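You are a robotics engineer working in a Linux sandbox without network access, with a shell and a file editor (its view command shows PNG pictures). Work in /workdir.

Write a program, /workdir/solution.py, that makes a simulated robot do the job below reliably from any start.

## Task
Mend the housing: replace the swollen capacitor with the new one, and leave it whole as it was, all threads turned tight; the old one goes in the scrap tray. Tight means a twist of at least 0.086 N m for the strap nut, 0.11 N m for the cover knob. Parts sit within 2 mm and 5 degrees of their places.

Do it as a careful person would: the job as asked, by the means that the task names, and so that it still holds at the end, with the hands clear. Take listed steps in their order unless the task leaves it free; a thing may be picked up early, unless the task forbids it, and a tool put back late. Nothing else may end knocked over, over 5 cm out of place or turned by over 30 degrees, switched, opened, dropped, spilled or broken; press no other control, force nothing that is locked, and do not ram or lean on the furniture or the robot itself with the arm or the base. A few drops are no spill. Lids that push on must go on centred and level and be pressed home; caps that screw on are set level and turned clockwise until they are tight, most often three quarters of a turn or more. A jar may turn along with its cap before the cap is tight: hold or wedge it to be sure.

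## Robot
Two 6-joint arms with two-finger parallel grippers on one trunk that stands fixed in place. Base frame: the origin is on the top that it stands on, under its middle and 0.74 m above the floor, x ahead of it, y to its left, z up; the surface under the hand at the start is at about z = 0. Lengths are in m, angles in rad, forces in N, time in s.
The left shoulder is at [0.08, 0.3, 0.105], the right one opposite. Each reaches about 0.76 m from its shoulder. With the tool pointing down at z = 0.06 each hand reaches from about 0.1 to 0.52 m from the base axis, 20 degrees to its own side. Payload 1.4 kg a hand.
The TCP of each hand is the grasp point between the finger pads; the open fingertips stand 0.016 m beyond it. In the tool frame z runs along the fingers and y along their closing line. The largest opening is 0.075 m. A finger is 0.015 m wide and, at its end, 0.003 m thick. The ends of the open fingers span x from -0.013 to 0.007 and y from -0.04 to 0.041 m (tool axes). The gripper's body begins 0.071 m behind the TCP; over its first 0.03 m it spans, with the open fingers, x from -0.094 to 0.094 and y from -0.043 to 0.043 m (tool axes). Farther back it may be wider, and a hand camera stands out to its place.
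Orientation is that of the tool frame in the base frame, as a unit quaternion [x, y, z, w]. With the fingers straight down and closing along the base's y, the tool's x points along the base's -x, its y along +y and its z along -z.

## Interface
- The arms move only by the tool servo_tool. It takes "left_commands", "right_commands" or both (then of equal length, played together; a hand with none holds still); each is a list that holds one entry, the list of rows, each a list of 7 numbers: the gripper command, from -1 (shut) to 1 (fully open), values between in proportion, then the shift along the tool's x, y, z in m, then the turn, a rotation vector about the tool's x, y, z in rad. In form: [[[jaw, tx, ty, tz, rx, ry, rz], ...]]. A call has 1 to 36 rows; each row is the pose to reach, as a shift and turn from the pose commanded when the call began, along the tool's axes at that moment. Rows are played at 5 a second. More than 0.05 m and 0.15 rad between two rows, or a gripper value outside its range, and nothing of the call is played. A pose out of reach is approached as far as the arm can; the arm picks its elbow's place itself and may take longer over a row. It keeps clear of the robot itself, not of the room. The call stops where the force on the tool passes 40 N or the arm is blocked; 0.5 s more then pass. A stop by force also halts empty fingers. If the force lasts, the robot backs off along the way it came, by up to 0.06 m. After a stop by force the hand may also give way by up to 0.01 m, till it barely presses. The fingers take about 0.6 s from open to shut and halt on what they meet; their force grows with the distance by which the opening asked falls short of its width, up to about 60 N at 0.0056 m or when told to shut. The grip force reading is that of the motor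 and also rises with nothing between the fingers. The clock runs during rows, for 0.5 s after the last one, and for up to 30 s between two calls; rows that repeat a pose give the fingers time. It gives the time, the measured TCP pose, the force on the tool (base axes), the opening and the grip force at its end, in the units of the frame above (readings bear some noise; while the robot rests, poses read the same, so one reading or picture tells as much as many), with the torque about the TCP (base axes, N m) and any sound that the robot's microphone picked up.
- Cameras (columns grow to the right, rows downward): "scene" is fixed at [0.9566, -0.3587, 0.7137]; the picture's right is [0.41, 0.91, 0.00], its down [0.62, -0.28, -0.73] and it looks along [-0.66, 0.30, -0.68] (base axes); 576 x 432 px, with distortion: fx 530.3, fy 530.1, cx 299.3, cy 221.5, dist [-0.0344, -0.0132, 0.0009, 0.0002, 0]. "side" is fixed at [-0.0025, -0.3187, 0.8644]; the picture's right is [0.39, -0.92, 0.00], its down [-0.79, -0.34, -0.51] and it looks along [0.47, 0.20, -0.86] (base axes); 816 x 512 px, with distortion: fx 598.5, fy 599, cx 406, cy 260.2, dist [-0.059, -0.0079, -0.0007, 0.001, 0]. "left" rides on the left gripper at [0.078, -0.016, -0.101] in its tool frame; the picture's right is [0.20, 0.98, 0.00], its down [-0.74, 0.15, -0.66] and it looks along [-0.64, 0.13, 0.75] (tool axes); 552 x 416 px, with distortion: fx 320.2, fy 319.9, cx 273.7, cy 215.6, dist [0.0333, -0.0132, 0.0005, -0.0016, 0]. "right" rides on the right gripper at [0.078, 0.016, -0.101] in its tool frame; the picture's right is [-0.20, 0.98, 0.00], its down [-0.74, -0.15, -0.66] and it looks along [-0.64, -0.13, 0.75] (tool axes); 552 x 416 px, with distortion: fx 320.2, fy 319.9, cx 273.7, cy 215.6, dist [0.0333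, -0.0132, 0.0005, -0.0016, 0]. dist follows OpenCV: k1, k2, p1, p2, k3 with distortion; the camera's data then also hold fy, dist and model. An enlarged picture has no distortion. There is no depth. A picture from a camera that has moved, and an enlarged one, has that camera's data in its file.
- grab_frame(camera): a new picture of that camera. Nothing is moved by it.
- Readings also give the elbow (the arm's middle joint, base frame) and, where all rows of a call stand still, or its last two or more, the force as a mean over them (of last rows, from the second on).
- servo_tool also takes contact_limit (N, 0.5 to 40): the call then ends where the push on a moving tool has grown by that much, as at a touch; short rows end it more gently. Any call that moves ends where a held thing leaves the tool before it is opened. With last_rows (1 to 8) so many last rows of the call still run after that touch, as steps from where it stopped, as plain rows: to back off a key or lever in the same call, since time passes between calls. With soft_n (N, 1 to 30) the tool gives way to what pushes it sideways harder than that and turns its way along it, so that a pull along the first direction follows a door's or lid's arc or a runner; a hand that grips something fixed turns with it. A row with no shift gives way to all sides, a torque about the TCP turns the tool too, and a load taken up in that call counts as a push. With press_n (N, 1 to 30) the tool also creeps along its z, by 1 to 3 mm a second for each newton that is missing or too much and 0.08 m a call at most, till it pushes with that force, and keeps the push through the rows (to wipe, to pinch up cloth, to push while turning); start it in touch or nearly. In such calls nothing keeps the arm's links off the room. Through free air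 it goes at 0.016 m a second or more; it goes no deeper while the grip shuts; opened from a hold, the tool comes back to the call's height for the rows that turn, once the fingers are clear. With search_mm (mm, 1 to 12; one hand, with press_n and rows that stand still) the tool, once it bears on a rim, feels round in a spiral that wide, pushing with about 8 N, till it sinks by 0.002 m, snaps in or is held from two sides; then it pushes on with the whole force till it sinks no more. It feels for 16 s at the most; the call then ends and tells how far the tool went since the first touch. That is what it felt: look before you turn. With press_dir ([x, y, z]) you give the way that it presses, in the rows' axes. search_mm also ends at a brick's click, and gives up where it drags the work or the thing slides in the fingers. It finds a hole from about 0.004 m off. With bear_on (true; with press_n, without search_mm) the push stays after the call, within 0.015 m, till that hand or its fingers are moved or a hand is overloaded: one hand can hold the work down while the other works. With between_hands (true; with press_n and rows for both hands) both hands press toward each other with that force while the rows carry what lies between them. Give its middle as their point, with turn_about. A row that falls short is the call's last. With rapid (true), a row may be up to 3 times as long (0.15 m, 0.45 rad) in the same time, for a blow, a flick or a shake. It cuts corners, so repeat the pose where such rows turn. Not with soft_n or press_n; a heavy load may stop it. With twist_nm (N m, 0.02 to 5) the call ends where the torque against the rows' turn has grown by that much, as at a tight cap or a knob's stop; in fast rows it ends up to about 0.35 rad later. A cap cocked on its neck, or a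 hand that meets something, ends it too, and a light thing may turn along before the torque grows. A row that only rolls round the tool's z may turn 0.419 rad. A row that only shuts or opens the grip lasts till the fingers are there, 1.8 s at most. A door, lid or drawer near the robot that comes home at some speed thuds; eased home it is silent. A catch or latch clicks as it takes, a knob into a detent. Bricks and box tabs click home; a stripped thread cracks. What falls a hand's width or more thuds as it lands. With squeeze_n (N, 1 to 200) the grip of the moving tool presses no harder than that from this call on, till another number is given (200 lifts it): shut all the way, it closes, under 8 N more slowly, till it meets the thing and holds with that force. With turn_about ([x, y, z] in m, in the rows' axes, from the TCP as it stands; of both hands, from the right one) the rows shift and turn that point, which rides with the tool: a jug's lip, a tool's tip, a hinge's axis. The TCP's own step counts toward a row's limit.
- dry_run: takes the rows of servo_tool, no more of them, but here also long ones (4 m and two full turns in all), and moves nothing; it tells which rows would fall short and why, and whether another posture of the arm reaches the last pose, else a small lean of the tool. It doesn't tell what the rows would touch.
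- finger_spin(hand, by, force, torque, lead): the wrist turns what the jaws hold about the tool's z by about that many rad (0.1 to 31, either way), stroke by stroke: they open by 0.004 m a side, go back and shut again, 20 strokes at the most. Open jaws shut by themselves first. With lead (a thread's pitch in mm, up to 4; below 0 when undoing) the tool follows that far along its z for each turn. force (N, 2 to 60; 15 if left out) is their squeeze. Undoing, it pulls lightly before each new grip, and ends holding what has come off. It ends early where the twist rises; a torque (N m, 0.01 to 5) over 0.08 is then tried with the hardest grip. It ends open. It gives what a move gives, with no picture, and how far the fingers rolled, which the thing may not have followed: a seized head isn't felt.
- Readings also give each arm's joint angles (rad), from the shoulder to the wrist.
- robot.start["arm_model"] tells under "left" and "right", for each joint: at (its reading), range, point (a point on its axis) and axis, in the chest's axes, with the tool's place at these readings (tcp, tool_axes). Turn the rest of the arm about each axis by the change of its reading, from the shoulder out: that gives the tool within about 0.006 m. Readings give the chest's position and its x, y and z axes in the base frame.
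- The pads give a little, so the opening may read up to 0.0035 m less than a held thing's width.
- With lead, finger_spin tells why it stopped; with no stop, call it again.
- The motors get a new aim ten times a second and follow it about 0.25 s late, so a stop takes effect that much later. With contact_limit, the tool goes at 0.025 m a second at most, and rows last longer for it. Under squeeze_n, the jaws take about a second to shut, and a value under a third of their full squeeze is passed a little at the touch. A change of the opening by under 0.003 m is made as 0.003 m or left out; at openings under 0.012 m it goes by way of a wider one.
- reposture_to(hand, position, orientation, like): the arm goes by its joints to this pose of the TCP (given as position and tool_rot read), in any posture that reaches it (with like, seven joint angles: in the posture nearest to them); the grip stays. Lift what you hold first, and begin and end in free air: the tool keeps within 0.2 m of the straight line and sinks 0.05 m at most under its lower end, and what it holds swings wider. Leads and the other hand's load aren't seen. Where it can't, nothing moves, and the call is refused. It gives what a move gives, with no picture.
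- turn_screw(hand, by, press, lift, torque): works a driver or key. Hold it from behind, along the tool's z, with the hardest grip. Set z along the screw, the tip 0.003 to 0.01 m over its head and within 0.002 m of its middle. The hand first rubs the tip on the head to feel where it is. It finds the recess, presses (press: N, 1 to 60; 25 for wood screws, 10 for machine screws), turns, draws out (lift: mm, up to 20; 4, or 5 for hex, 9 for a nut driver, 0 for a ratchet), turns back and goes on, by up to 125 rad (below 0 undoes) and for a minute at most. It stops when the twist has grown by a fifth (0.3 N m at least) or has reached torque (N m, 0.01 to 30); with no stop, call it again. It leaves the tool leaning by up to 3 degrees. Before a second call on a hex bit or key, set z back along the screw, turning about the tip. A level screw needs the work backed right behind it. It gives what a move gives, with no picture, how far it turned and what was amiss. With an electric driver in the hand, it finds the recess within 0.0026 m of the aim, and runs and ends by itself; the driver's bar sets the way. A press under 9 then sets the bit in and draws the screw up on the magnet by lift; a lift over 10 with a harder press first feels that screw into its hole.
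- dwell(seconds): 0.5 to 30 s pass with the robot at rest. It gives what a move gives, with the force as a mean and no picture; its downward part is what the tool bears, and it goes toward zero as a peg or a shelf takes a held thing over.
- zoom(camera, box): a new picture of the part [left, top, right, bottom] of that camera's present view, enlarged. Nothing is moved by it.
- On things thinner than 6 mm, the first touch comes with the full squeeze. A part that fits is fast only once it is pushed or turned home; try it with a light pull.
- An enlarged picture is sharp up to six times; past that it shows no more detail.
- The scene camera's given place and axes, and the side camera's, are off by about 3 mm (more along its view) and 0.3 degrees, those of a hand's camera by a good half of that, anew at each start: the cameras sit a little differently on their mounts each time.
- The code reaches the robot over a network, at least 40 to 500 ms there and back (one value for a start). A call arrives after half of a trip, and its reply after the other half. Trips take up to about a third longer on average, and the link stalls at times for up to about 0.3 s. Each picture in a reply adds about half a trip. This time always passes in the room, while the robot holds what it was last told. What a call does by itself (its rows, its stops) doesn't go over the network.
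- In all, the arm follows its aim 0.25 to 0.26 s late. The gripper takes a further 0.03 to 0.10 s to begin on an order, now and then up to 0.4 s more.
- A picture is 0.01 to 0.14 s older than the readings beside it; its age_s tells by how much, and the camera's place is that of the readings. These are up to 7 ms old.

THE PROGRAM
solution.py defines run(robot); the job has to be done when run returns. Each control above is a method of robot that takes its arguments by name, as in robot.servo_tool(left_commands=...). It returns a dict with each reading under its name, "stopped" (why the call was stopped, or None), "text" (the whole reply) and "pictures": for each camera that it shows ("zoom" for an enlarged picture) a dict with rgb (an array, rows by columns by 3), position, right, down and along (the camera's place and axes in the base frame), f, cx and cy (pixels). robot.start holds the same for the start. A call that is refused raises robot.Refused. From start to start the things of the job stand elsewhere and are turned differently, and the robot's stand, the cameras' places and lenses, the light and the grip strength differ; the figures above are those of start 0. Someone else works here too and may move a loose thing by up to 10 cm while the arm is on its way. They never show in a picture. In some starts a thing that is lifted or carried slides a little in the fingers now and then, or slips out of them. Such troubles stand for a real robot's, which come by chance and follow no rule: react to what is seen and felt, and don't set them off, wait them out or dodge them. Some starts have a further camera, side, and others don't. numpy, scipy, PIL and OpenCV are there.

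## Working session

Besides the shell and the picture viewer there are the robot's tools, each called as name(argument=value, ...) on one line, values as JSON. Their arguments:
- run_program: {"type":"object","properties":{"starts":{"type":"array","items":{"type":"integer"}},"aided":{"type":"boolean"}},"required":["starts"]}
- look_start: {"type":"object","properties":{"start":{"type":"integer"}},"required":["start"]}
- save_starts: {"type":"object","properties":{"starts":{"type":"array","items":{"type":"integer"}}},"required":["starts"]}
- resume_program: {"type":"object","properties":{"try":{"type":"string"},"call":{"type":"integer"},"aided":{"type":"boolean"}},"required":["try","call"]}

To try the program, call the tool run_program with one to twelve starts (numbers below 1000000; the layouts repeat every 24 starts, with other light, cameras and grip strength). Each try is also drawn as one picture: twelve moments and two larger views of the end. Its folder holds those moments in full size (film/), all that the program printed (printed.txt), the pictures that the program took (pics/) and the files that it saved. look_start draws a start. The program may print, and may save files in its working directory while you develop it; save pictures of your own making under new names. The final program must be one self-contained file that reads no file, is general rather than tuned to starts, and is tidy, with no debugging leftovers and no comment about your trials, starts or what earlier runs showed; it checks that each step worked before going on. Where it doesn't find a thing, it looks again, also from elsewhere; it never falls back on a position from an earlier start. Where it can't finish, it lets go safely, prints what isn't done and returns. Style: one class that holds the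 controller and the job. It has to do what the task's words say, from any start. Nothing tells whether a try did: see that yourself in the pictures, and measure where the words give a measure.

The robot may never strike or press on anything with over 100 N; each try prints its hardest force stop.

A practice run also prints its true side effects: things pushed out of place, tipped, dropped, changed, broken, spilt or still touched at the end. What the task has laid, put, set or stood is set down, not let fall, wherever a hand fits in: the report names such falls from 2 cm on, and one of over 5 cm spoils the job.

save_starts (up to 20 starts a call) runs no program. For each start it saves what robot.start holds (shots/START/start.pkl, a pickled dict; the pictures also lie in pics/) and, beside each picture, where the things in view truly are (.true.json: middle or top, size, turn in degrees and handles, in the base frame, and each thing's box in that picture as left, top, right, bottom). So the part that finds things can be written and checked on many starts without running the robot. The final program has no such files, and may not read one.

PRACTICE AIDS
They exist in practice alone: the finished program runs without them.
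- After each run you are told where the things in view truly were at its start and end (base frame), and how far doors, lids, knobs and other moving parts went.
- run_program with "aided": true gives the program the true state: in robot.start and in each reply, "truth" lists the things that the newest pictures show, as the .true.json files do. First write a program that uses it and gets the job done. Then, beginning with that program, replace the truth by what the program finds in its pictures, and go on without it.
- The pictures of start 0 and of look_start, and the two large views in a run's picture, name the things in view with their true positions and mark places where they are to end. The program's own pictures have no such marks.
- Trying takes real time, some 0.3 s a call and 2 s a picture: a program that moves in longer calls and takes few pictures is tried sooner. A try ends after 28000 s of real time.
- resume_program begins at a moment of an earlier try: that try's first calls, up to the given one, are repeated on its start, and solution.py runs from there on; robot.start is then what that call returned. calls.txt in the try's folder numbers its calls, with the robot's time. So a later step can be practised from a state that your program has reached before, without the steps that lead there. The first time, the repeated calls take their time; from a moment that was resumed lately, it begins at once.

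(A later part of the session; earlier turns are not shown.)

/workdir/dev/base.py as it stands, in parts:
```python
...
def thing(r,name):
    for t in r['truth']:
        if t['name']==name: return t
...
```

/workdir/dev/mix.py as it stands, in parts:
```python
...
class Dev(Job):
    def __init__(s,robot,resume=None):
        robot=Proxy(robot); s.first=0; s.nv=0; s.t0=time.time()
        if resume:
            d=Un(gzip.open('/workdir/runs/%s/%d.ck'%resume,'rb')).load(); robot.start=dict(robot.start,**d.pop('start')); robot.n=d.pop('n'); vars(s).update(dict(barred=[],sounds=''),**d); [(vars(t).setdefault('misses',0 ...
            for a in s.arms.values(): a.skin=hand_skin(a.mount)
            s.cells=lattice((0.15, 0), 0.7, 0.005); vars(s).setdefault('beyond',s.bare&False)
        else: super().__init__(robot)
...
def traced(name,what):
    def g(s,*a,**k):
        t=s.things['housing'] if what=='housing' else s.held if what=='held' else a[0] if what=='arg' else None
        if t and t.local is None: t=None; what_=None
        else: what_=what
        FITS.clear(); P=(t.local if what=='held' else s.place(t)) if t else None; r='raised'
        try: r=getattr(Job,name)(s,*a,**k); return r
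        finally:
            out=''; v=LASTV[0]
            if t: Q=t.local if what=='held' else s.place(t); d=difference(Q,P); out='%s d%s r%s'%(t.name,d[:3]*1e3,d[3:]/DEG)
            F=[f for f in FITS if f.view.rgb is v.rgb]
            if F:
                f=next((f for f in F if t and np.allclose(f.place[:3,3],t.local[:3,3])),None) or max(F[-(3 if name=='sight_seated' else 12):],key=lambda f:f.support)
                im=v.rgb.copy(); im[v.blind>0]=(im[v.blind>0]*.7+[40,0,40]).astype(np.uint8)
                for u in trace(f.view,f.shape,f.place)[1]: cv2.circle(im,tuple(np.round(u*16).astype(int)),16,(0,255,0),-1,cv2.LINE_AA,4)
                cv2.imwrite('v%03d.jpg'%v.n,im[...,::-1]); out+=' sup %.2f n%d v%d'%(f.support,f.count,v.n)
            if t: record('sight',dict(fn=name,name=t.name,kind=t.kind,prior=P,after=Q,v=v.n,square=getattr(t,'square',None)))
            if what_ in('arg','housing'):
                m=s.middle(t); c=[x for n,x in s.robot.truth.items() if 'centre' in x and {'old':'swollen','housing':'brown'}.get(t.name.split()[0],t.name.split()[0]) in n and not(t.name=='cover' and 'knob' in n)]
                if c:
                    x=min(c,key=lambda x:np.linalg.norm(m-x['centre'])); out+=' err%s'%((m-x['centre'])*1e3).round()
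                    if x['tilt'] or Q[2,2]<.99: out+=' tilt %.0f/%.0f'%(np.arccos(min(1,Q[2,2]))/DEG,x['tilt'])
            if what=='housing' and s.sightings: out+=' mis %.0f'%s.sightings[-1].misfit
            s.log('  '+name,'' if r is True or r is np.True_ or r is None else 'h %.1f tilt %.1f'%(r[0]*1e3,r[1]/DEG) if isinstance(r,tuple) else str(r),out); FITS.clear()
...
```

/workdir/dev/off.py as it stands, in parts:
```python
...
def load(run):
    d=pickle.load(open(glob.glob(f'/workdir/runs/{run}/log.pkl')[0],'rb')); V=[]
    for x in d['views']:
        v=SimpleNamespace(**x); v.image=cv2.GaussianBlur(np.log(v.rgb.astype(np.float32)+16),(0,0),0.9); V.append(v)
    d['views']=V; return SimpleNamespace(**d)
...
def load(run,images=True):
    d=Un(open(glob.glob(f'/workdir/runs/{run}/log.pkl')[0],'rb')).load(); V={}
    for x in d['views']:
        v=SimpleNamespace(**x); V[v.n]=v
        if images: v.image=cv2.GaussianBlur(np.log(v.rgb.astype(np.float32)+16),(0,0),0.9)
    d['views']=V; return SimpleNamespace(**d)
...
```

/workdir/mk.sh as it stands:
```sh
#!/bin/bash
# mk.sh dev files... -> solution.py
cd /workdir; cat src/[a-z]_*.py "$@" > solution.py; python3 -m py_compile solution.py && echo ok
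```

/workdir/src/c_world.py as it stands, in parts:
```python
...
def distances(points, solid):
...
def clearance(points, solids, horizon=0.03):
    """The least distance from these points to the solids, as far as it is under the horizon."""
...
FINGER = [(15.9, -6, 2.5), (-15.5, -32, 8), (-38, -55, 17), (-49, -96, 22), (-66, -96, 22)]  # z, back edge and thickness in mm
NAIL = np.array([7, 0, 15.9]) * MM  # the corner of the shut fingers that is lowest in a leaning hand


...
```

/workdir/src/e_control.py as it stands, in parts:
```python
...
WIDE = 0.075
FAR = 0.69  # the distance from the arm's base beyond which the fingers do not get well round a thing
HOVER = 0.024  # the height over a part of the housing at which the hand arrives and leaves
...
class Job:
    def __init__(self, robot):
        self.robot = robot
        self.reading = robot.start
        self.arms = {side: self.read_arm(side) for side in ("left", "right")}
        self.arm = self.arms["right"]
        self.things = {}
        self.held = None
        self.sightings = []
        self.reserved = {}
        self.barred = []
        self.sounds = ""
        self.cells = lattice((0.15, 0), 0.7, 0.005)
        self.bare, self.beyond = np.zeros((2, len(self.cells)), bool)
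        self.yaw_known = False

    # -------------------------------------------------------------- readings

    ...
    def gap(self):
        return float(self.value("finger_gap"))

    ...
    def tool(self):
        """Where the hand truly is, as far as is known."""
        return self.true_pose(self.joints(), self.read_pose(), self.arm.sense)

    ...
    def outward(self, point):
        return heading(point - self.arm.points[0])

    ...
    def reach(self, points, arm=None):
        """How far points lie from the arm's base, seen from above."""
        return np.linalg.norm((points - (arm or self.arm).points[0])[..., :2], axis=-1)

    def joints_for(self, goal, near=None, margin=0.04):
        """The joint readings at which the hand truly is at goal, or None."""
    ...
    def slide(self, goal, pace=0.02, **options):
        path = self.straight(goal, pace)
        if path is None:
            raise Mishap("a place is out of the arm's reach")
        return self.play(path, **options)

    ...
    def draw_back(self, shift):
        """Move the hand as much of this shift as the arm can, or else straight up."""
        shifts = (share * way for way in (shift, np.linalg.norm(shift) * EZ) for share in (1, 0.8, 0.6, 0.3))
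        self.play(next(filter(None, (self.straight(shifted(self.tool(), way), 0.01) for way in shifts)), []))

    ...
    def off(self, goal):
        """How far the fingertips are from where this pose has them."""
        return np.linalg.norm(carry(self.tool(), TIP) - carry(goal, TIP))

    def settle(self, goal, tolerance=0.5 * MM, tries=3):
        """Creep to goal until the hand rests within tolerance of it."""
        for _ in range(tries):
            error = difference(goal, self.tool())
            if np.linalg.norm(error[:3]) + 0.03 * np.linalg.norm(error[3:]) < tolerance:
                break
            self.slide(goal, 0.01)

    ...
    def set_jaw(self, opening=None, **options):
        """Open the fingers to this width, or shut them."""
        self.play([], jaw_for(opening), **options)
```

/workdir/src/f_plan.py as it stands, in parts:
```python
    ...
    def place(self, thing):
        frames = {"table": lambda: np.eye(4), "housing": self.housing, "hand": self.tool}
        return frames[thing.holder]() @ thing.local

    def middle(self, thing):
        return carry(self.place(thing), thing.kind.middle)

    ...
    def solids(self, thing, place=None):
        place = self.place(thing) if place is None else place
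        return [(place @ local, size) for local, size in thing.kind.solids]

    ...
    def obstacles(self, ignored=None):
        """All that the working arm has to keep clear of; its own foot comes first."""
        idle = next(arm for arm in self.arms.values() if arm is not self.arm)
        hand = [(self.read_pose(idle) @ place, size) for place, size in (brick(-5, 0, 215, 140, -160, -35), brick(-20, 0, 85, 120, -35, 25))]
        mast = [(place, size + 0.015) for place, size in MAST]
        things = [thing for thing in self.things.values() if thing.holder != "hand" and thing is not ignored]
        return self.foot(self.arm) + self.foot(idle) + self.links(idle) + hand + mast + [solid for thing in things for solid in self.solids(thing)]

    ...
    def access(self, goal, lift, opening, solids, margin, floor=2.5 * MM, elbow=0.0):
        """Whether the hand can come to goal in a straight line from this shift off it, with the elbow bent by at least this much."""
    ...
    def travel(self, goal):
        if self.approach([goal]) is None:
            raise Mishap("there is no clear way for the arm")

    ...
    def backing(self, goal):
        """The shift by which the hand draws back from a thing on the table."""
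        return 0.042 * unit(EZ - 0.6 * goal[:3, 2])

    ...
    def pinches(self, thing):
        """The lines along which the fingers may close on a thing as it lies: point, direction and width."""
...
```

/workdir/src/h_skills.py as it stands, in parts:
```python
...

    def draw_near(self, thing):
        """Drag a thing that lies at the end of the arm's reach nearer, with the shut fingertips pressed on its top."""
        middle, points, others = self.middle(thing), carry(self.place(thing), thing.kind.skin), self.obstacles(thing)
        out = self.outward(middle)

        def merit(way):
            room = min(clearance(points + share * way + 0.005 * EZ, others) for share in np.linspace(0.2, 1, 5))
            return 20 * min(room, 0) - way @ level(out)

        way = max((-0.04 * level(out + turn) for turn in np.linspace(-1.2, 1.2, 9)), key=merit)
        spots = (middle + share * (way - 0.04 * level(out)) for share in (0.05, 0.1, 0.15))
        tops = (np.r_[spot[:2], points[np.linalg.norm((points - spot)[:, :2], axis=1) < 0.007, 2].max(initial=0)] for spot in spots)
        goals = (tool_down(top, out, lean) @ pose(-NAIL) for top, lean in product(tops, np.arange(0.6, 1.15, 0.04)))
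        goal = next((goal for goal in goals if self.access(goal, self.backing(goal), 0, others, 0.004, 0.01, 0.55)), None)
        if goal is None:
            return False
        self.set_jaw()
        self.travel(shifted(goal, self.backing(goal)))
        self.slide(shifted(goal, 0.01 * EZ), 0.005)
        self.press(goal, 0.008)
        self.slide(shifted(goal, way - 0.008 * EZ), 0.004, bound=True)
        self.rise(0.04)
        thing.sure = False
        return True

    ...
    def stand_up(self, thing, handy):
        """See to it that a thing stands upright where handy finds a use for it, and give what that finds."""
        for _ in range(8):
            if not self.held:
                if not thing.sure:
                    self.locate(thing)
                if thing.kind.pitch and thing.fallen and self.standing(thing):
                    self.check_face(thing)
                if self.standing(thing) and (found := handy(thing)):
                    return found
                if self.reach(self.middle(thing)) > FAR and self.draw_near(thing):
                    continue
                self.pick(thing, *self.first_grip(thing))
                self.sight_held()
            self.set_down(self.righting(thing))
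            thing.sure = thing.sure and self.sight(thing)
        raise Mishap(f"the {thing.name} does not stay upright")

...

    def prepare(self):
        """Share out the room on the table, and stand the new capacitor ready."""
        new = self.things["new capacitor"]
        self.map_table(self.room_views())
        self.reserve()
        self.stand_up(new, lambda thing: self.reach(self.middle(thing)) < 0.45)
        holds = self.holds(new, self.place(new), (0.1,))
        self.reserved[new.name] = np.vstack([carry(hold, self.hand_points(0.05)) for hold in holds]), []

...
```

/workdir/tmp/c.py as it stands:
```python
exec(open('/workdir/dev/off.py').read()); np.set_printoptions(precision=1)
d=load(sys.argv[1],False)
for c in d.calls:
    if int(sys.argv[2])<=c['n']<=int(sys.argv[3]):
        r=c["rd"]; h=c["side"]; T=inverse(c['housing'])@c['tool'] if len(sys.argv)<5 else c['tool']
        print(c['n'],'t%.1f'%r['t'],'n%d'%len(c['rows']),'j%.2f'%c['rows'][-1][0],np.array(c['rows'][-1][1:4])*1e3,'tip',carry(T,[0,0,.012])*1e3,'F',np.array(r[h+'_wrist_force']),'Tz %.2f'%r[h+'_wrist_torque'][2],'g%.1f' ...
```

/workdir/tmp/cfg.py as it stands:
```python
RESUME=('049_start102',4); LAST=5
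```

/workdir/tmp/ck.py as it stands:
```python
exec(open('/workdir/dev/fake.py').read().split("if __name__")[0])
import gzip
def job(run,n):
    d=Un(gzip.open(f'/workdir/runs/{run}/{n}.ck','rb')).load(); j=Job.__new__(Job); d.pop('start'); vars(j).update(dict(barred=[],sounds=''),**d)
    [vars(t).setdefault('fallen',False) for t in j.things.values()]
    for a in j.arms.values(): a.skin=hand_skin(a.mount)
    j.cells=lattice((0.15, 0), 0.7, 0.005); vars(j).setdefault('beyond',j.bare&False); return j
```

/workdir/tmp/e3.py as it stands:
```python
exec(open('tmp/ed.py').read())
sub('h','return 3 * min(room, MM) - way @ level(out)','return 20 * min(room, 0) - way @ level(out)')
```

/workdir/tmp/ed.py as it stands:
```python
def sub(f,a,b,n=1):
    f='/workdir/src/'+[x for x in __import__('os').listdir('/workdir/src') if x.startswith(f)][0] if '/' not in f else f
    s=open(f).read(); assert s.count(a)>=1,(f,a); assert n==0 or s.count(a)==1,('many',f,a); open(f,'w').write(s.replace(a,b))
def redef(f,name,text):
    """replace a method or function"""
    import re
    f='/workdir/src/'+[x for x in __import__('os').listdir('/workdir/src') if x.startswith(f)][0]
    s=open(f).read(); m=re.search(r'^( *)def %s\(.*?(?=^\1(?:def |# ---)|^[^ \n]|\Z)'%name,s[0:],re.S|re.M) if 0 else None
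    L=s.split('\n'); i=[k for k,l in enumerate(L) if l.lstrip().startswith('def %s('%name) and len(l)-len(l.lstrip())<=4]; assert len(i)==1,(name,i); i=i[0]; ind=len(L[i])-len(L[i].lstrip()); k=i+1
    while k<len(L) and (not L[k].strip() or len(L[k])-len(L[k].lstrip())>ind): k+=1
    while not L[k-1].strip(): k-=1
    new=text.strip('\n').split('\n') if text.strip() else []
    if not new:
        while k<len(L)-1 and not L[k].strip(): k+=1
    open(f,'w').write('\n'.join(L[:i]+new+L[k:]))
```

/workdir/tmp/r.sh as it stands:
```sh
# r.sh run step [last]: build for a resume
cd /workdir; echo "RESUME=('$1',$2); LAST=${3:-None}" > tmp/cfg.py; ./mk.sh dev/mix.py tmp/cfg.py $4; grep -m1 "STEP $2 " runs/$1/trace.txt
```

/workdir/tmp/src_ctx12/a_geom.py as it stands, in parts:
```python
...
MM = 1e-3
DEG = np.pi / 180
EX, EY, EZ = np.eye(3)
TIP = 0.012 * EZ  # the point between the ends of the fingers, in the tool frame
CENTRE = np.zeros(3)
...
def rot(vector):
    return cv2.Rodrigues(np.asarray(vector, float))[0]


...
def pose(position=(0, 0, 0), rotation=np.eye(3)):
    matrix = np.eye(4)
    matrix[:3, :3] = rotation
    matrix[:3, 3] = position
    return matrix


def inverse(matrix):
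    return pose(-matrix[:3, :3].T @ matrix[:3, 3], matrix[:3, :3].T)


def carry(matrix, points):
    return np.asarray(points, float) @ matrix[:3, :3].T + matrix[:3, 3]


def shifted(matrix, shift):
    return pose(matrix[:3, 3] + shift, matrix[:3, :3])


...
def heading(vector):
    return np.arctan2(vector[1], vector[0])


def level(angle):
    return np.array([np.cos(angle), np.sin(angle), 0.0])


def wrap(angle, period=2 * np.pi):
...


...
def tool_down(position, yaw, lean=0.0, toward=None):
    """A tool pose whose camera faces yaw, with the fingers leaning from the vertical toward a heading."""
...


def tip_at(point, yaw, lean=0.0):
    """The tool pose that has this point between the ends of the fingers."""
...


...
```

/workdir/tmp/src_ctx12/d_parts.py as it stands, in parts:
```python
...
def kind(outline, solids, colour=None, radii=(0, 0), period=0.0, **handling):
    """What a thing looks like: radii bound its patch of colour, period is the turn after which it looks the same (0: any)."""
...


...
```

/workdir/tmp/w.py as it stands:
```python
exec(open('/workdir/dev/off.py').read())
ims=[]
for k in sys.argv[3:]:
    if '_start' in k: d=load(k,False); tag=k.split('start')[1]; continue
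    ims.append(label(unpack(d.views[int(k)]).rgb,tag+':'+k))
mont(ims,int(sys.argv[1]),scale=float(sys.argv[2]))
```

```bash
cd /workdir; sed -i "s/if t: record('sight'/if t and v: record('sight'/" dev/mix.py; python3 tmp/c.py 052_start102 0 99 w | cut -c1-200; cat runs/052_start102/trace.txt | cut -c1-200; ls runs/052_start102/film
```

```text
21 t37.9 n1 j-1.00 [0. 0. 0.] tip [689.7 -72.8  88. ] F [-2.8 -0.5 -1.1] Tz 0.07 g0.0 L [-2.6 -2.6  9.  -4.7  0.2  1.4] 
24 t44.7 n15 j-1.00 [ 5.5  7.5 29. ] tip [716.9 -65.3  74.8] F [-0.9  0.3  0.2] Tz 0.02 g0.0 L [ 1.7 -0.4  8.4 -4.2  2.  -1.8] 
26 t48.2 n6 j-1.00 [10.7  3.  25.7] tip [733.6 -56.6  56.2] F [-3.3 -1.3 -0.3] Tz 0.05 g0.0 L [ 2.3  0.3  9.  -4.3  2.   3.4] 
28 t52.2 n8 j-1.00 [22.2 -2.3  8.5] tip [735.2 -56.4  38.5] F [3.1 0.5 1.5] Tz 0.00 g0.0 L [ 0.8  4.3  1.2 29.6  1.2 -0.9] 
29 t55.4 n11 j-1.00 [  8.2  32.9 -23.8] tip [695.6 -38.4  26.7] F [2.  0.4 2.5] Tz 0.04 g0.0 L [  2.9 -10.   -0.2  -2.3   2.4   1.4] 
30 t57.1 n4 j-1.00 [-35.3   0.7 -19.1] tip [695.9 -37.8  64.4] F [ 4.2  1.4 -0.2] Tz 0.03 g0.0 L [ 2.7 -6.5 -9.   5.5  1.4  3.2] 
31 t58.6 n1 j1.00 [0. 0. 0.] tip [696.3 -37.7  69.3] F [ 1.8  0.7 -1.3] Tz -0.03 g74.5 L [ 2.8 -5.   6.6 -5.5  1.4  3.2] 
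17 31 == STEP 4 stand the new capacitor ready real 0
28 52   press 8 -> -2.3 off [3.9 2.1] F [3.1 0.5 1.5] draw_near
31 59 == END
00_32s.png
01_32s.png
02_34s.png
03_34s.png
04_42s.png
05_42s.png
06_48s.png
07_48s.png
08_55s.png
09_55s.png
10_59s.png
11_59s.png
```

```bash
cd /workdir; python3 -c "
import cv2,numpy as np,glob
ims=[cv2.imread(f) for f in sorted(glob.glob('runs/052_start102/film/*.png'))]; print([i.shape for i in ims[:2]])
cv2.imwrite('tmp/a.png',np.hstack([ims[6],ims[8]]))"
```

```text
[(400, 640, 3), (400, 640, 3)]
```

View /workdir/tmp/a.png

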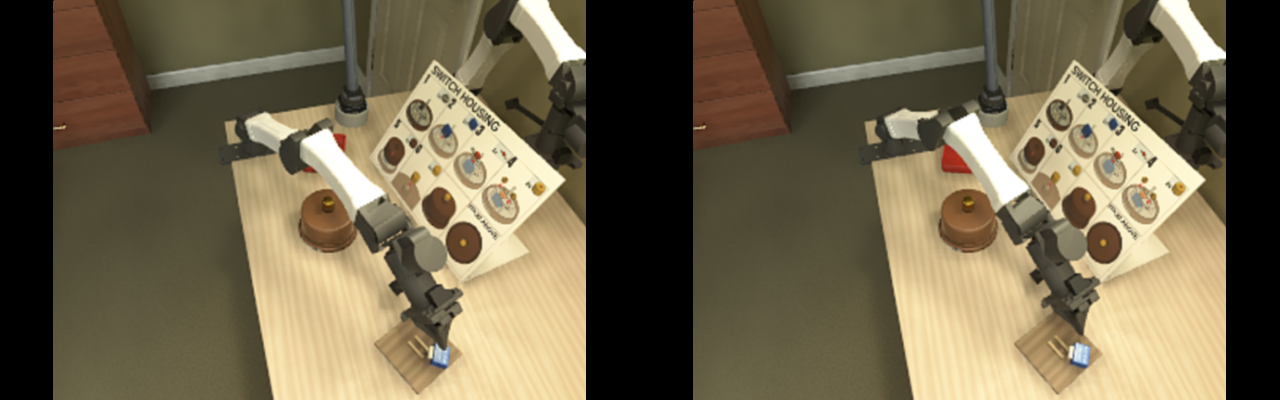

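```bash
cd /workdir; cat > tmp/q5.py <<'E'
exec(open('/workdir/tmp/ck.py').read())
j=job('049_start78',4); t=j.things['new capacitor']; P=j.place(t); print(j.middle(t)*1e3); others=j.obstacles(t); solids=others+j.solids(t)
point,axis,w=j.pinches(t)[0]; yaw0=heading(-P[:3,2])+np.pi; print(yaw0/DEG,j.outward(point)/DEG,j.arm.mount[:3,3])
for skew in (8,16,23,30):
  for bank in (0,10,-10,18,-18,26,-26):
    best=None
    for rise in (0.003,.006,.009):
      for short in (0,.007):
        for lean in range(56,76,2):
            yaw=yaw0-skew*DEG; hand=tool_down(CENTRE,yaw,lean*DEG)[:3,:3]@rot(EZ*bank*DEG)
            goal=pose(point+rise*EZ-short*level(yaw)-.009*hand[:,2],hand); o=w+.016+.025*skew*DEG
            if j.access(goal,j.backing(goal),o,solids,2*MM,2.5*MM,.5):
                best=(rise,short,lean,round(j.joints_for(goal)[2],2),[(carry(inverse(P)@goal,[0,s*.019,.016])*1e3).round() for s in(1,-1)]); print(skew,bank,*best); break
E
python3 tmp/q5.py 2>&1 | cut -c1-150
```

```text
[730.9  -57.54  21.08]
57.80097493950247 20.17096417348504 [ 0.08  0.02 -0.1 ]
23 -10 0.009 0.007 58 0.5 [array([-18.,  -4.,  29.]), array([18., -7., 17.])]
30 0 0.009 0.007 58 0.55 [array([-17.,  -7.,  33.]), array([16., -3., 14.])]
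30 10 0.009 0.007 58 0.53 [array([-16., -10.,  33.]), array([15., -0., 13.])]
30 -10 0.009 0.007 58 0.59 [array([-17.,  -4.,  31.]), array([17., -6., 15.])]
```

```bash
cd /workdir; cat > tmp/e4.py <<'E'
exec(open('tmp/ed.py').read())
sub('c','\nNAIL = np.array([7, 0, 15.9]) * MM  # the corner of the shut fingers that is lowest in a leaning hand','')
redef('h','draw_near','''    def draw_near(self, thing):
        """Sweep a thing nearer with the side of the shut fingers, for on its side the hand reaches farther; tells whether it could."""
        middle, points, options = self.middle(thing), carry(self.place(thing), thing.kind.skin), []
        for side, beyond in product((1, -1), (0.015, 0.005)):
            toward = self.outward(middle) + side * 0.2
            across, way = level(toward + side * np.pi / 2), 0.042 * level(toward + side * 1.95)
            start = middle + (((points - middle) @ across).min() - 0.017) * across + beyond * level(toward)
            goals = (tool_down(start, toward - side * np.pi / 2, lean, toward) @ pose(-TIP) for lean in np.arange(0.8, 1.2, 0.04))
            goal = next((goal for goal in goals if self.access(goal, self.backing(goal), 0, self.obstacles(), 2 * MM, elbow=0.6)), None)
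            room = min(clearance(points + share * way + 0.005 * EZ, self.obstacles(thing)) for share in (0.2, 0.4, 0.6, 0.8))
            if goal is not None:
                options.append((5 * min(room, 0) + beyond, goal, way))
        if options:
            _, goal, way = max(options, key=lambda option: option[0])
            self.set_jaw()
            self.travel(shifted(goal, self.backing(goal)))
            self.slide(goal, 0.008)
            self.settle(goal, 2 * MM)
            self.slide(shifted(goal, way), 0.004)
            self.rise(0.045)
            thing.sure = False
        return bool(options)
''')
E
python3 tmp/e4.py; bash tmp/r.sh 049_start102 4 5; cat > tmp/q4.py <<'E'
exec(open('/workdir/tmp/ck.py').read())
for run in ['049_start102','049_start30','049_start54','049_start6','049_start78','041_start127','040_start119']:
    j=job(run,4); t=j.things['new capacitor']; L=[]
    j.set_jaw=j.travel=j.rise=j.settle=lambda *a,**k:None; j.slide=lambda g,*a,**k:L.append(g)
    t0=time.time(); print(run,j.draw_near(t),end=' ')
    if L: print('tip in cap',carry(inverse(j.place(t))@L[0],TIP)*1e3,'lean %.0f'%(np.arccos(-L[0][2,2])/DEG),j.joints_for(L[0]),'way',heading(L[1][:3,3]-L[0][:3,3])/DEG,'%.0fs'%(time.time()-t0),end='')
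    print()
E
python3 tmp/q4.py
```

```text
ok
17 31 == STEP 4 stand the new capacitor ready real 32
049_start102 True tip in cap [37.58  2.47  4.57] lean 62 [0.16 1.29 0.64 0.11 1.23 1.38] way 142.8573853267374 0s
049_start30 True tip in cap [37.53  2.31  4.43] lean 62 [0.16 1.28 0.67 0.09 1.22 1.4 ] way 143.49047826821547 0s
049_start54 True tip in cap [37.9   3.09  5.3 ] lean 62 [0.16 1.28 0.66 0.09 1.23 1.38] way 142.41466060638658 0s
049_start6 True tip in cap [37.73  3.72  4.48] lean 62 [0.16 1.29 0.67 0.07 1.23 1.4 ] way 142.59369258640612 0s
049_start78 True tip in cap [37.9   3.07  5.29] lean 62 [0.16 1.29 0.66 0.09 1.23 1.37] way 143.05552690058636 0s
041_start127 False 
040_start119 True tip in cap [37.9  -2.14  0.45] lean 55 [ 0.45  1.2   0.71  0.3   1.88 -1.32] way -107.99086075072078 0s
```

```bash
cd /workdir; cat > tmp/e5.py <<'E'
exec(open('tmp/ed.py').read())
sub('h','product((1, -1), (0.015, 0.005))','product((1, -1), (0.015, 0.01, 0.005, 0.0))')
sub('h','2 * MM, elbow=0.6)','2 * MM, elbow=0.55)')
E
python3 tmp/e5.py; ./mk.sh; python3 tmp/q4.py; echo "LAST=5; MAXCALL=400" > tmp/cfg.py; ./mk.sh dev/mix.py tmp/cfg.py
```

```text
ok
049_start102 True tip in cap [42.24  1.52 13.37] lean 64 [0.16 1.35 0.55 0.09 1.22 1.4 ] way 142.8573853267374 0s
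049_start30 True tip in cap [42.22  1.14 13.18] lean 64 [0.16 1.33 0.59 0.07 1.22 1.41] way 143.49047826821547 0s
049_start54 True tip in cap [42.39  2.09 14.18] lean 64 [0.16 1.34 0.58 0.07 1.22 1.39] way 142.41466060638658 0s
049_start6 True tip in cap [40.07  3.14  8.86] lean 62 [0.16 1.33 0.58 0.12 1.23 1.41] way 142.59369258640615 0s
049_start78 True tip in cap [42.39  2.04 14.16] lean 64 [0.16 1.35 0.57 0.08 1.22 1.39] way 143.05552690058636 0s
041_start127 False 
040_start119 True tip in cap [37.9  -2.14  0.45] lean 53 [ 0.45  1.25  0.58  0.42  1.86 -1.31] way -107.99086075072078 0s
ok
```

run_program(starts=[102,30,54], aided=true)

```text
start 102: the program ran to its end; ended at 246 s after 144 calls; force stops 0; side effects: none; picture: runs/053_start102/film.png
truly, at the start (base frame, m): brown switch housing middle [0.379, -0.174, 0.049], turned 37.0 degrees; housing cover middle [0.379, -0.174, 0.052], turned 37.0 degrees; new capacitor middle [0.732, -0.055, 0.023], turned 148.0 degrees; cover knob middle [0.379, -0.174, 0.097], turned 37.0 degrees; scrap top [0.143, -0.122, 0.004], turned -20.0 degrees; switch housing leaflet middle [0.373, 0.124, 0.133], turned 9.0 degrees; scrap tray middle [0.143, -0.122, 0.015], turned -20.0 degrees; spares board middle [0.706, -0.083, 0.01], turned 22.0 degrees
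truly, at the end (base frame, m): brown switch housing middle [0.379, -0.174, 0.049], turned 37.0 degrees; housing cover middle [0.379, -0.174, 0.052], turned 37.0 degrees; new capacitor middle [0.425, -0.292, 0.019], turned -179.0 degrees; cover knob middle [0.379, -0.174, 0.097], turned 37.0 degrees; scrap top [0.143, -0.122, 0.004], turned -20.0 degrees; switch housing leaflet middle [0.373, 0.124, 0.133], turned 9.0 degrees; scrap tray middle [0.143, -0.122, 0.015], turned -20.0 degrees; spares board middle [0.703, -0.082, 0.01], turned 23.0 degrees
Trying again: the fingers missed the new capacitor.
The capacitor is replaced and the housing is closed and tight.

start 30: the program ran to its end; ended at 202 s after 130 calls; force stops 0; side effects: none; picture: runs/053_start30/film.png
truly, at the start (base frame, m): brown switch housing middle [0.379, -0.174, 0.049], turned 37.0 degrees; housing cover middle [0.379, -0.174, 0.052], turned 37.0 degrees; new capacitor middle [0.732, -0.055, 0.023], turned 148.0 degrees; cover knob middle [0.379, -0.174, 0.097], turned 37.0 degrees; scrap top [0.143, -0.122, 0.004], turned -20.0 degrees; switch housing leaflet middle [0.373, 0.124, 0.133], turned 9.0 degrees; scrap tray middle [0.143, -0.122, 0.015], turned -20.0 degrees; spares board middle [0.706, -0.083, 0.01], turned 22.0 degrees
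truly, at the end (base frame, m): brown switch housing middle [0.379, -0.174, 0.049], turned 37.0 degrees; housing cover middle [0.379, -0.174, 0.052], turned 37.0 degrees; new capacitor middle [0.42, -0.301, 0.019], turned -179.0 degrees; cover knob middle [0.379, -0.174, 0.097], turned 37.0 degrees; scrap top [0.143, -0.122, 0.004], turned -20.0 degrees; switch housing leaflet middle [0.373, 0.124, 0.133], turned 9.0 degrees; scrap tray middle [0.143, -0.122, 0.015], turned -20.0 degrees; spares board middle [0.706, -0.083, 0.01], turned 22.0 degrees
The capacitor is replaced and the housing is closed and tight.

start 54: the program ran to its end; ended at 205 s after 126 calls; force stops 0; side effects: none; picture: runs/053_start54/film.png
truly, at the start (base frame, m): brown switch housing middle [0.379, -0.174, 0.049], turned 37.0 degrees; housing cover middle [0.379, -0.174, 0.052], turned 37.0 degrees; new capacitor middle [0.732, -0.055, 0.023], turned 148.0 degrees; cover knob middle [0.379, -0.174, 0.097], turned 37.0 degrees; scrap top [0.143, -0.122, 0.004], turned -20.0 degrees; switch housing leaflet middle [0.373, 0.124, 0.133], turned 9.0 degrees; scrap tray middle [0.143, -0.122, 0.015], turned -20.0 degrees; spares board middle [0.706, -0.083, 0.01], turned 22.0 degrees
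truly, at the end (base frame, m): brown switch housing middle [0.379, -0.174, 0.049], turned 37.0 degrees; housing cover middle [0.379, -0.174, 0.052], turned 37.0 degrees; new capacitor middle [0.427, -0.298, 0.019], turned -179.0 degrees; cover knob middle [0.379, -0.174, 0.097], turned 37.0 degrees; scrap top [0.143, -0.122, 0.004], turned -20.0 degrees; switch housing leaflet middle [0.373, 0.124, 0.133], turned 9.0 degrees; scrap tray middle [0.143, -0.122, 0.015], turned -20.0 degrees; spares board middle [0.706, -0.083, 0.01], turned 22.0 degrees
The capacitor is replaced and the housing is closed and tight.
```

```bash
cd /workdir; for s in 102 30 54; do echo "-- $s"; grep -E "grasp|MISS|gap|make_out|release|!!" runs/053_start$s/trace.txt | head -12 | cut -c1-140 | sed 's/new capacitor//'; done; python3 tmp/c.py 053_start102 18 62 w | cut -c1-150;  python3 tmp/w.py 3 0.7 053_start102 8 9 10 053_start30 8 9 10
```

```text
-- 102
17 29   make_out   d[-16.3 -22.9  23.4] r[-94.7  24.5 -25.3] sup 0.93 n115 v7 err[ 3. -4. -2.] tilt 97/97
35 57   make_out   d[-15.   26.6  -6.3] r[  5.4  -2.9 -23.7] sup 0.98 n118 v9 err[ 2. -3. -4.] tilt 91/90
56 97    MISS gap 57.5/37.5
61 105 !! Mishap the fingers missed the  @ prepare>stand_up>pick>missed>missed
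71 118   make_out   d[-3.7 -0.8 -1.3] r[-0.4 -1.5  0.7] sup 0.97 n116 v13 err[ 2. -3. -4.] tilt 90/90
90 149   make_out   d[-27.6  33.2  -4.6] r[-16.8 -11.3 -11.7] sup 1.00 n127 v16 err[ 3. -2. -3.] tilt 88/90
107 176  grasp  lean 56 r 697
109 179    gap 40.5/37.5
117 199  release  table [ 512.8 -179.5   23.2] tilt 113
133 226  grasp  lean 49 r 464
134 228    gap 37.4/37.5
140 241  release  table [ 420.3 -296.6   -0.1] tilt 0
-- 30
17 27   make_out   d[-27.3 -12.1  22.8] r[-95.6  25.2 -23. ] sup 0.99 n115 v7 err[-4.  2. -3.] tilt 98/97
35 53   make_out   d[-15.9  26.9  -5.5] r[  6.   -6.1 -22.7] sup 1.00 n106 v9 err[-5.  2. -3.] tilt 89/90
55 81   make_out   d[-19.7  29.   -4.4] r[-19.8 -12.9 -11.5] sup 0.74 n114 v12 err[-4.  3. -4.] tilt 89/90
74 113  grasp  lean 54 r 698
76 116    gap 40.6/37.5
85 138  release  table [ 441.4 -335.6   20.8] tilt 113
98 158  grasp  lean 0 r 384
99 160    gap 37.1/37.5
105 169  release  table [ 430.7 -299.8   10.6] tilt 92
118 184  grasp  lean 51 r 338
119 185    gap 37.4/37.5
126 197  release  table [ 413.  -298.1    0.2] tilt 0
-- 54
16 26   make_out   d[ -6.  -29.1  23.7] r[-95.2  26.2 -26.1] sup 0.94 n115 v7 err[ -0. -11.  -2.] tilt 98/97
34 53   make_out   d[-14.   24.6  -5. ] r[  6.8  -4.6 -19. ] sup 0.95 n118 v9 err[-2. -9. -2.] tilt 89/90
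56 86   make_out   d[-23.8  34.2  -4.8] r[-18.5 -12.4 -15.4] sup 1.00 n127 v12 err[ 1. -8. -2.] tilt 88/90
70 109  grasp  lean 57 r 701
72 112    gap 38.8/37.5
81 136  release  table [ 500.1 -130.3   14.6] tilt 101
93 157  grasp  lean 1 r 474
94 159    gap 37.2/37.5
102 171  release  table [ 436.3 -296.8   10.3] tilt 92
115 186  grasp  lean 53 r 348
116 188    gap 37.3/37.5
122 200  release  table [ 419.6 -304.3    0.1] tilt 0
21 t36.5 n1 j-1.00 [0. 0. 0.] tip [690.  -73.1  88.9] F [-2.8 -1.1 -1.6] Tz 0.01 g0.0 L [-2.9  0.4  6.3 -1.7 -1.3  1.9] 
24 t41.2 n5 j-1.00 [-43.2  16.   55.7] tip [749.8 -98.5  58.7] F [ 0.  -0.3  0.1] Tz -0.02 g0.0 L [-2.4  6.5  1.5 -2.7 -2.  -2.3] 
27 t46.1 n6 j-1.00 [  5.2 -23.2  31.2] tip [765.5 -88.7  25.7] F [-4.3 -0.8 -0.3] Tz 0.03 g0.0 L [ 0.   3.9  9.  -4.4  2.   1.1] 
29 t48.5 n1 j-1.00 [ 2.  -2.   0.2] tip [764.6 -88.5  23. ] F [ 2.2  0.  -0.3] Tz -0.02 g0.0 L [ 2.3 -5.1  9.  -5.5  2.  -1. ] 
30 t51.7 n11 j-1.00 [ 40.7  -6.9 -14.3] tip [731.8 -64.3  18.4] F [-0.5  0.  -0.5] Tz -0.02 g0.0 L [ 3.5 -6.5  4.5  5.5 -2.   1.6] 
31 t53.6 n5 j-1.00 [ -1.1  47.5 -18.8] tip [731.5 -62.9  59.9] F [-1.   0.  -0.9] Tz -0.01 g0.0 L [ 1.7 -6.5 -4.3  4.5 -0.6  0.5] 
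32 t55.1 n1 j1.00 [0. 0. 0.] tip [731.3 -61.6  63.4] F [ 2.8 -0.3 -0.5] Tz -0.01 g74.5 L [-0.1 -3.4  4.3 -5.5  0.  -0.4] 
33 t57.4 n5 j1.00 [  9.7   8.9 -56.6] tip [680.7 -80.   90.7] F [6.5 1.7 0.3] Tz 0.04 g74.5 L [-1.4 -3.7 -3.1  4.9  2.   2.9] 
36 t67.7 n1 j0.52 [0. 0. 0.] tip [680.5 -79.7  91.1] F [ 2.4 -0.4 -0.1] Tz -0.01 g57.5 L [-1.4 -1.2 -1.3  2.4  2.   4. ] 
40 t76.0 n15 j0.52 [29.1  3.6 53.1] tip [715.6 -40.4  67.1] F [-2.4 -1.5 -0.7] Tz -0.01 g57.5 L [ 0.5  5.9  5.8 -1.2 -2.  -1. ] 
43 t79.8 n4 j0.52 [13.9 -5.2 15.9] tip [722.2 -38.6  49.4] F [-5.3 -2.2  0.1] Tz 0.04 g57.5 L [-2.6  4.3  9.  -5.5  1.6  3.3] 
47 t85.4 n4 j0.52 [16.3 -1.  16.3] tip [726.9 -37.   24. ] F [-3.7 -0.4  0.1] Tz -0.03 g57.5 L [-2.5  6.5 -9.   5.5  1.   1.7] 
50 t89.3 n1 j0.52 [ 1.2 -0.1  0.8] tip [725.7 -37.6  20.1] F [-6.3 -1.1  0. ] Tz -0.04 g57.5 L [-2.3  6.5 -9.   5.5  0.5  2.1] 
53 t93.2 n1 j0.52 [-2.7  0.2 -0.3] tip [728.5 -36.3  18.2] F [-0.2  0.8 -0.5] Tz 0.01 g57.5 L [-1.6 -6.5  9.   2.2  1.8  4. ] 
56 t97.2 n1 j0.52 [-2.1  0.3 -3.8] tip [724.4 -37.9  30. ] F [-7.6 -3.1 -0.9] Tz 0.01 g57.5 L [-0.5  6.5 -9.   5.5  2.   4. ] 
59 t101.2 n1 j0.72 [0. 0. 0.] tip [725.4 -37.5  18.4] F [ 0.8  0.8 -0.6] Tz -0.01 g64.3 L [-0.8 -6.5  9.  -5.5  2.   4. ] 
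61 t104.8 n5 j0.72 [-23.5  -1.4 -33.9] tip [710.  -43.5  53.7] F [ 6.5  3.  -0.1] Tz -0.01 g64.3 L [-3.5 -6.5  9.  -5.5 -0.7 -0.7] 
```

```bash
cd /workdir; cat > tmp/q6.py <<'E'
exec(open('/workdir/dev/off.py').read()); np.set_printoptions(precision=1,suppress=True)
d=load(sys.argv[1],False)
for c in d.calls:
    if int(sys.argv[2])<=c['n']<=int(sys.argv[3]):
        h=c['side']; p=carry(c['tool'],TIP); print(c['n'],'n%d'%len(c['rows']),'r %.0f z %.0f'%(np.hypot(p[0]-.06,abs(p[1]-(.3 if h=='left' else -.3)))*1e3,p[2]*1e3),'elbow %.2f'%c['rd'][h+'_joint angles'][3],'lean %.0f'%(np.arccos(-c['tool'][2,2])/DEG),'g%.0f'%(c['rd'][h+'_finger_gap']*1e3),'short'*('short' in c['rd']['text']),end=' | ')
print()
E
python3 tmp/q6.py 053_start102 92 112; python3 tmp/q6.py 053_start30 57 80;  python3 tmp/q6.py 053_start54 57 76;  python3 tmp/w.py 3 0.7 053_start102 8 15 18 053_start30 8 11 14
```

```text
92 n1 r 652 z 87 elbow 0.59 lean 35 g53  | 94 n16 r 692 z 51 elbow 0.70 lean 56 g53  | 97 n3 r 700 z 38 elbow 0.68 lean 57 g53  | 100 n3 r 709 z 23 elbow 0.60 lean 57 g53  | 103 n1 r 707 z 16 elbow 0.61 lean 57 g53  | 105 n1 r 709 z 26 elbow 0.58 lean 57 g53  | 107 n1 r 706 z 16 elbow 0.61 lean 56 g53  | 109 n1 r 706 z 16 elbow 0.63 lean 56 g40  | 111 n5 r 689 z 47 elbow 0.75 lean 56 g40  | 
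58 n17 r 692 z 63 elbow 0.59 lean 54 g57  | 61 n5 r 704 z 34 elbow 0.49 lean 55 g57  | 65 n3 r 708 z 24 elbow 0.43 lean 55 g57  | 68 n1 r 707 z 10 elbow 0.39 lean 54 g57  | 71 n1 r 705 z 12 elbow 0.35 lean 53 g57  | 74 n1 r 707 z 10 elbow 0.41 lean 54 g57  | 76 n1 r 708 z 20 elbow 0.39 lean 54 g41  | 79 n5 r 691 z 57 elbow 0.58 lean 54 g41  | 
58 n1 r 650 z 88 elbow 0.57 lean 35 g54  | 60 n16 r 694 z 58 elbow 0.58 lean 56 g54  | 64 n3 r 707 z 46 elbow 0.50 lean 58 g54  | 68 n3 r 710 z 21 elbow 0.34 lean 56 g54  | 70 n1 r 711 z 22 elbow 0.34 lean 57 g54  | 72 n1 r 711 z 22 elbow 0.34 lean 57 g39  | 75 n5 r 696 z 63 elbow 0.54 lean 57 g39  | 
```

View /workdir/tmp/a.png

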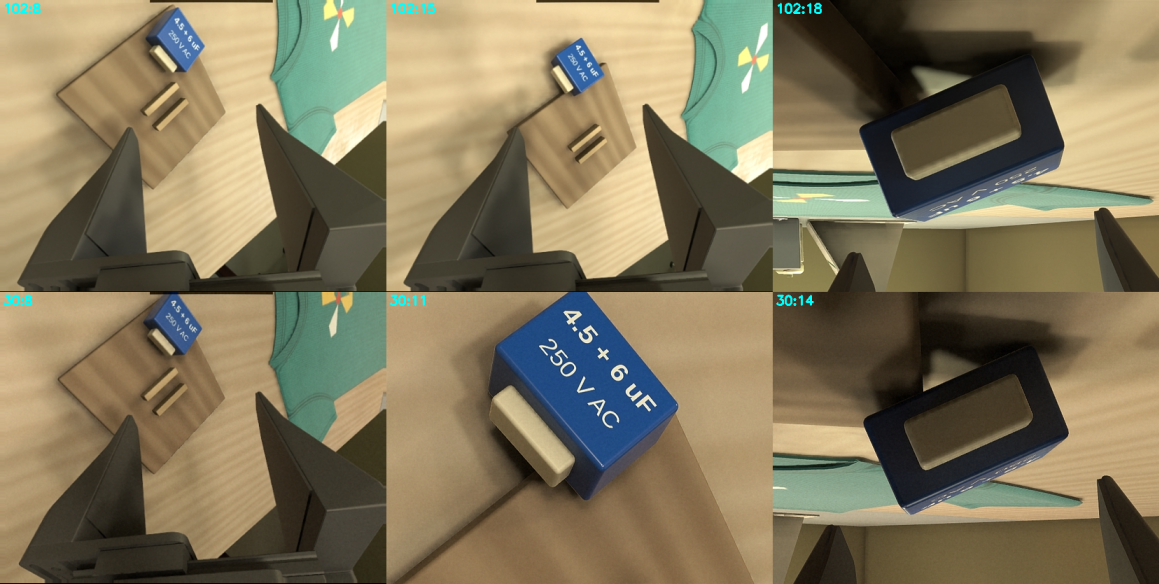

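```bash
cd /workdir; cp src/h_skills.py tmp/h_sweep.py; cat > tmp/e6.py <<'E'
exec(open('tmp/ed.py').read())
redef('h','draw_near','')
sub('h','''                if self.reach(self.middle(thing)) > FAR and self.draw_near(thing):
                    continue
''','')
sub('e','FAR = 0.69','FAR = 0.68')
sub('h','''    def prepare(self):
        """Share out the room on the table, and stand the new capacitor ready."""
        new = self.things["new capacitor"]
''','''    def pull_board(self, board, thing):
        """Pull the board a little nearer by its rails, together with the thing that lies on it."""
        rails = carry(board.local, 0.0205 * EZ)
        out, opening = self.outward(rails), 0.036
        yaw = out + wrap(heading(board.local[:3, 0]) - out, np.pi)
        goals = (tip_at(rails - short * level(yaw), yaw + skew, lean)
                 for skew, short, lean in product((0, 0.15, -0.15, 0.3, -0.3), (0.004, 0.012), np.arange(0.7, 1.0, 0.04)))
        goal = next((goal for goal in goals if self.access(goal, self.backing(goal), opening, self.obstacles(), 0.5 * MM, elbow=0.6)), None)
        if goal is None:
            return
        self.set_jaw(opening)
        self.travel(shifted(goal, self.backing(goal)))
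        self.slide(goal, 0.008)
        self.settle(shifted(goal, -2 * MM * EZ), 2 * MM)
        self.set_jaw(squeeze_n=20)
        if self.gap() > 0.015:
            start = self.tool()
            self.slide(shifted(start, -self.slack * level(out)), 0.004)
            shift = (self.tool() - start)[:3, 3] * (1, 1, 0)
            board.local, thing.local = shifted(board.local, shift), shifted(thing.local, shift)
            self.slack -= np.linalg.norm(shift)
        thing.sure = False
        self.set_jaw(opening)
        self.draw_back(self.backing(goal))

    def prepare(self):
        """Share out the room on the table, and stand the new capacitor ready."""
        new, board = self.things["new capacitor"], self.things.get("board")
        for _ in range(2):
            if board and self.slack > 0.01 and self.reach(self.middle(new)) > FAR and distances(self.middle(new)[None], self.solids(board)[0]) < 0.018:
                self.pull_board(board, new)
''')
sub('e','        self.yaw_known = False\n','        self.yaw_known = False\n        self.slack = 0.033  # how far the board may still be moved\n')
E
python3 tmp/e6.py; grep -n -B3 -A3 "def fitting_grip" src/h_skills.py; grep -n -A3 "^def wrap" src/a_geom.py; ./mk.sh;  cat > tmp/q4.py <<'E'
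exec(open('/workdir/tmp/ck.py').read())
for run in ['049_start102','049_start30','049_start54','049_start6','049_start78','041_start127','040_start119','048_start0','048_start2']:
    j=job(run,4); t=j.things['new capacitor']; L=[]; b=j.things['board']; j.slack=.033; P=b.local
    j.set_jaw=j.travel=j.draw_back=j.settle=lambda *a,**k:None; j.slide=lambda g,*a,**k:L.append(g)
    t0=time.time(); print(run,'r board %.0f'%(j.reach(j.middle(b))*1e3),distances(j.middle(t)[None],j.solids(b)[0])*1e3,j.pull_board(b,t),end=' ')
    if L: print('tip in board',carry(inverse(P)@L[0],TIP)*1e3,(inverse(P)@L[0])[:3,1],'lean %.0f'%(np.arccos(-L[0][2,2])/DEG),j.joints_for(L[0]),'%.0fs'%(time.time()-t0),end='')
    print()
E
python3 tmp/q4.py
```

```text
122-        thing.sure = False
123-        raise Mishap(f"the {thing.name} lies where the hand cannot take it")
124-
125:    def fitting_grip(self, thing):
126-        """A pose in which the hand can take a standing part so as to fit it, and the turn that it will have on its seat; or None."""
127-        place, kind, solids = self.place(thing), thing.kind, self.obstacles(thing)
128-        leans = self.turning_range(thing)[:1] if kind.pitch else None
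72:def wrap(angle, period=2 * np.pi):
73-    return (angle + period / 2) % period - period / 2
74-
75-
ok
049_start102 r board 681 [10.76] None tip in board [ 4.   0.  20.5] [-0. -1.  0.] lean 49 [ 0.31  1.1   0.71  0.42  1.51 -0.06] 0s
049_start30 r board 677 [9.58] None tip in board [ 4.  -0.  20.5] [-0. -1.  0.] lean 49 [ 0.31  1.09  0.72  0.41  1.5  -0.05] 0s
049_start54 r board 676 [10.11] None tip in board [-4.  -0.  20.5] [-0.  1.  0.] lean 49 [ 0.32  1.1   0.72  0.41  1.51 -0.06] 0s
049_start6 r board 676 [7.3] None tip in board [ 4.   0.  20.5] [-0. -1.  0.] lean 49 [ 0.31  1.09  0.73  0.4   1.49 -0.05] 0s
049_start78 r board 678 [10.08] None tip in board [ 4.   0.  20.5] [-0. -1.  0.] lean 49 [ 0.31  1.1   0.73  0.4   1.51 -0.06] 0s
041_start127 r board 647 [21.57] None tip in board [-4.  -0.  20.5] [0. 1. 0.] lean 49 [0.45 1.08 0.74 0.57 2.08 0.51] 0s
040_start119 r board 651 [10.43] None tip in board [-4.   0.  20.5] [-0.  1.  0.] lean 42 [ 0.26  1.1   0.64  0.67  1.43 -0.12] 0s
048_start0 r board 648 [5.17] None tip in board [-4.   0.  20.5] [-0.  1.  0.] lean 45 [ 0.3   1.05  0.76  0.5   1.48 -0.09] 0s
048_start2 r board 679 [13.48] None tip in board [-4.   0.  20.5] [-0.  1.  0.] lean 54 [0.4  1.12 0.72 0.36 1.97 0.33] 0s
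```

```bash
cd /workdir; sed -i 's/self\.slack/self.leeway/g; s/np.arange(0.7, 1.0, 0.04)))$/np.arange(0.94, 0.7, -0.04)))/' src/h_skills.py src/e_control.py; sed -i "s/dict(barred=\[\],sounds='')/dict(barred=[],sounds='',leeway=.033)/" dev/mix.py tmp/ck.py; ./mk.sh; python3 tmp/q4.py | head -3; echo "LAST=5; MAXCALL=400" > tmp/cfg.py; ./mk.sh dev/mix.py tmp/cfg.py
```

```text
ok
049_start102 r board 681 [10.76] None tip in board [ 4.   0.  20.5] [-0. -1. -0.] lean 54 [ 0.31  1.01  0.94  0.19  1.5  -0.05] 0s
049_start30 r board 677 [9.58] None tip in board [ 4.  -0.  20.5] [ 0. -1.  0.] lean 54 [ 0.31  1.    0.95  0.19  1.49 -0.04] 0s
049_start54 r board 676 [10.11] None tip in board [-4.   0.  20.5] [-0.  1.  0.] lean 54 [ 0.31  1.01  0.95  0.19  1.51 -0.05] 0s
ok
```

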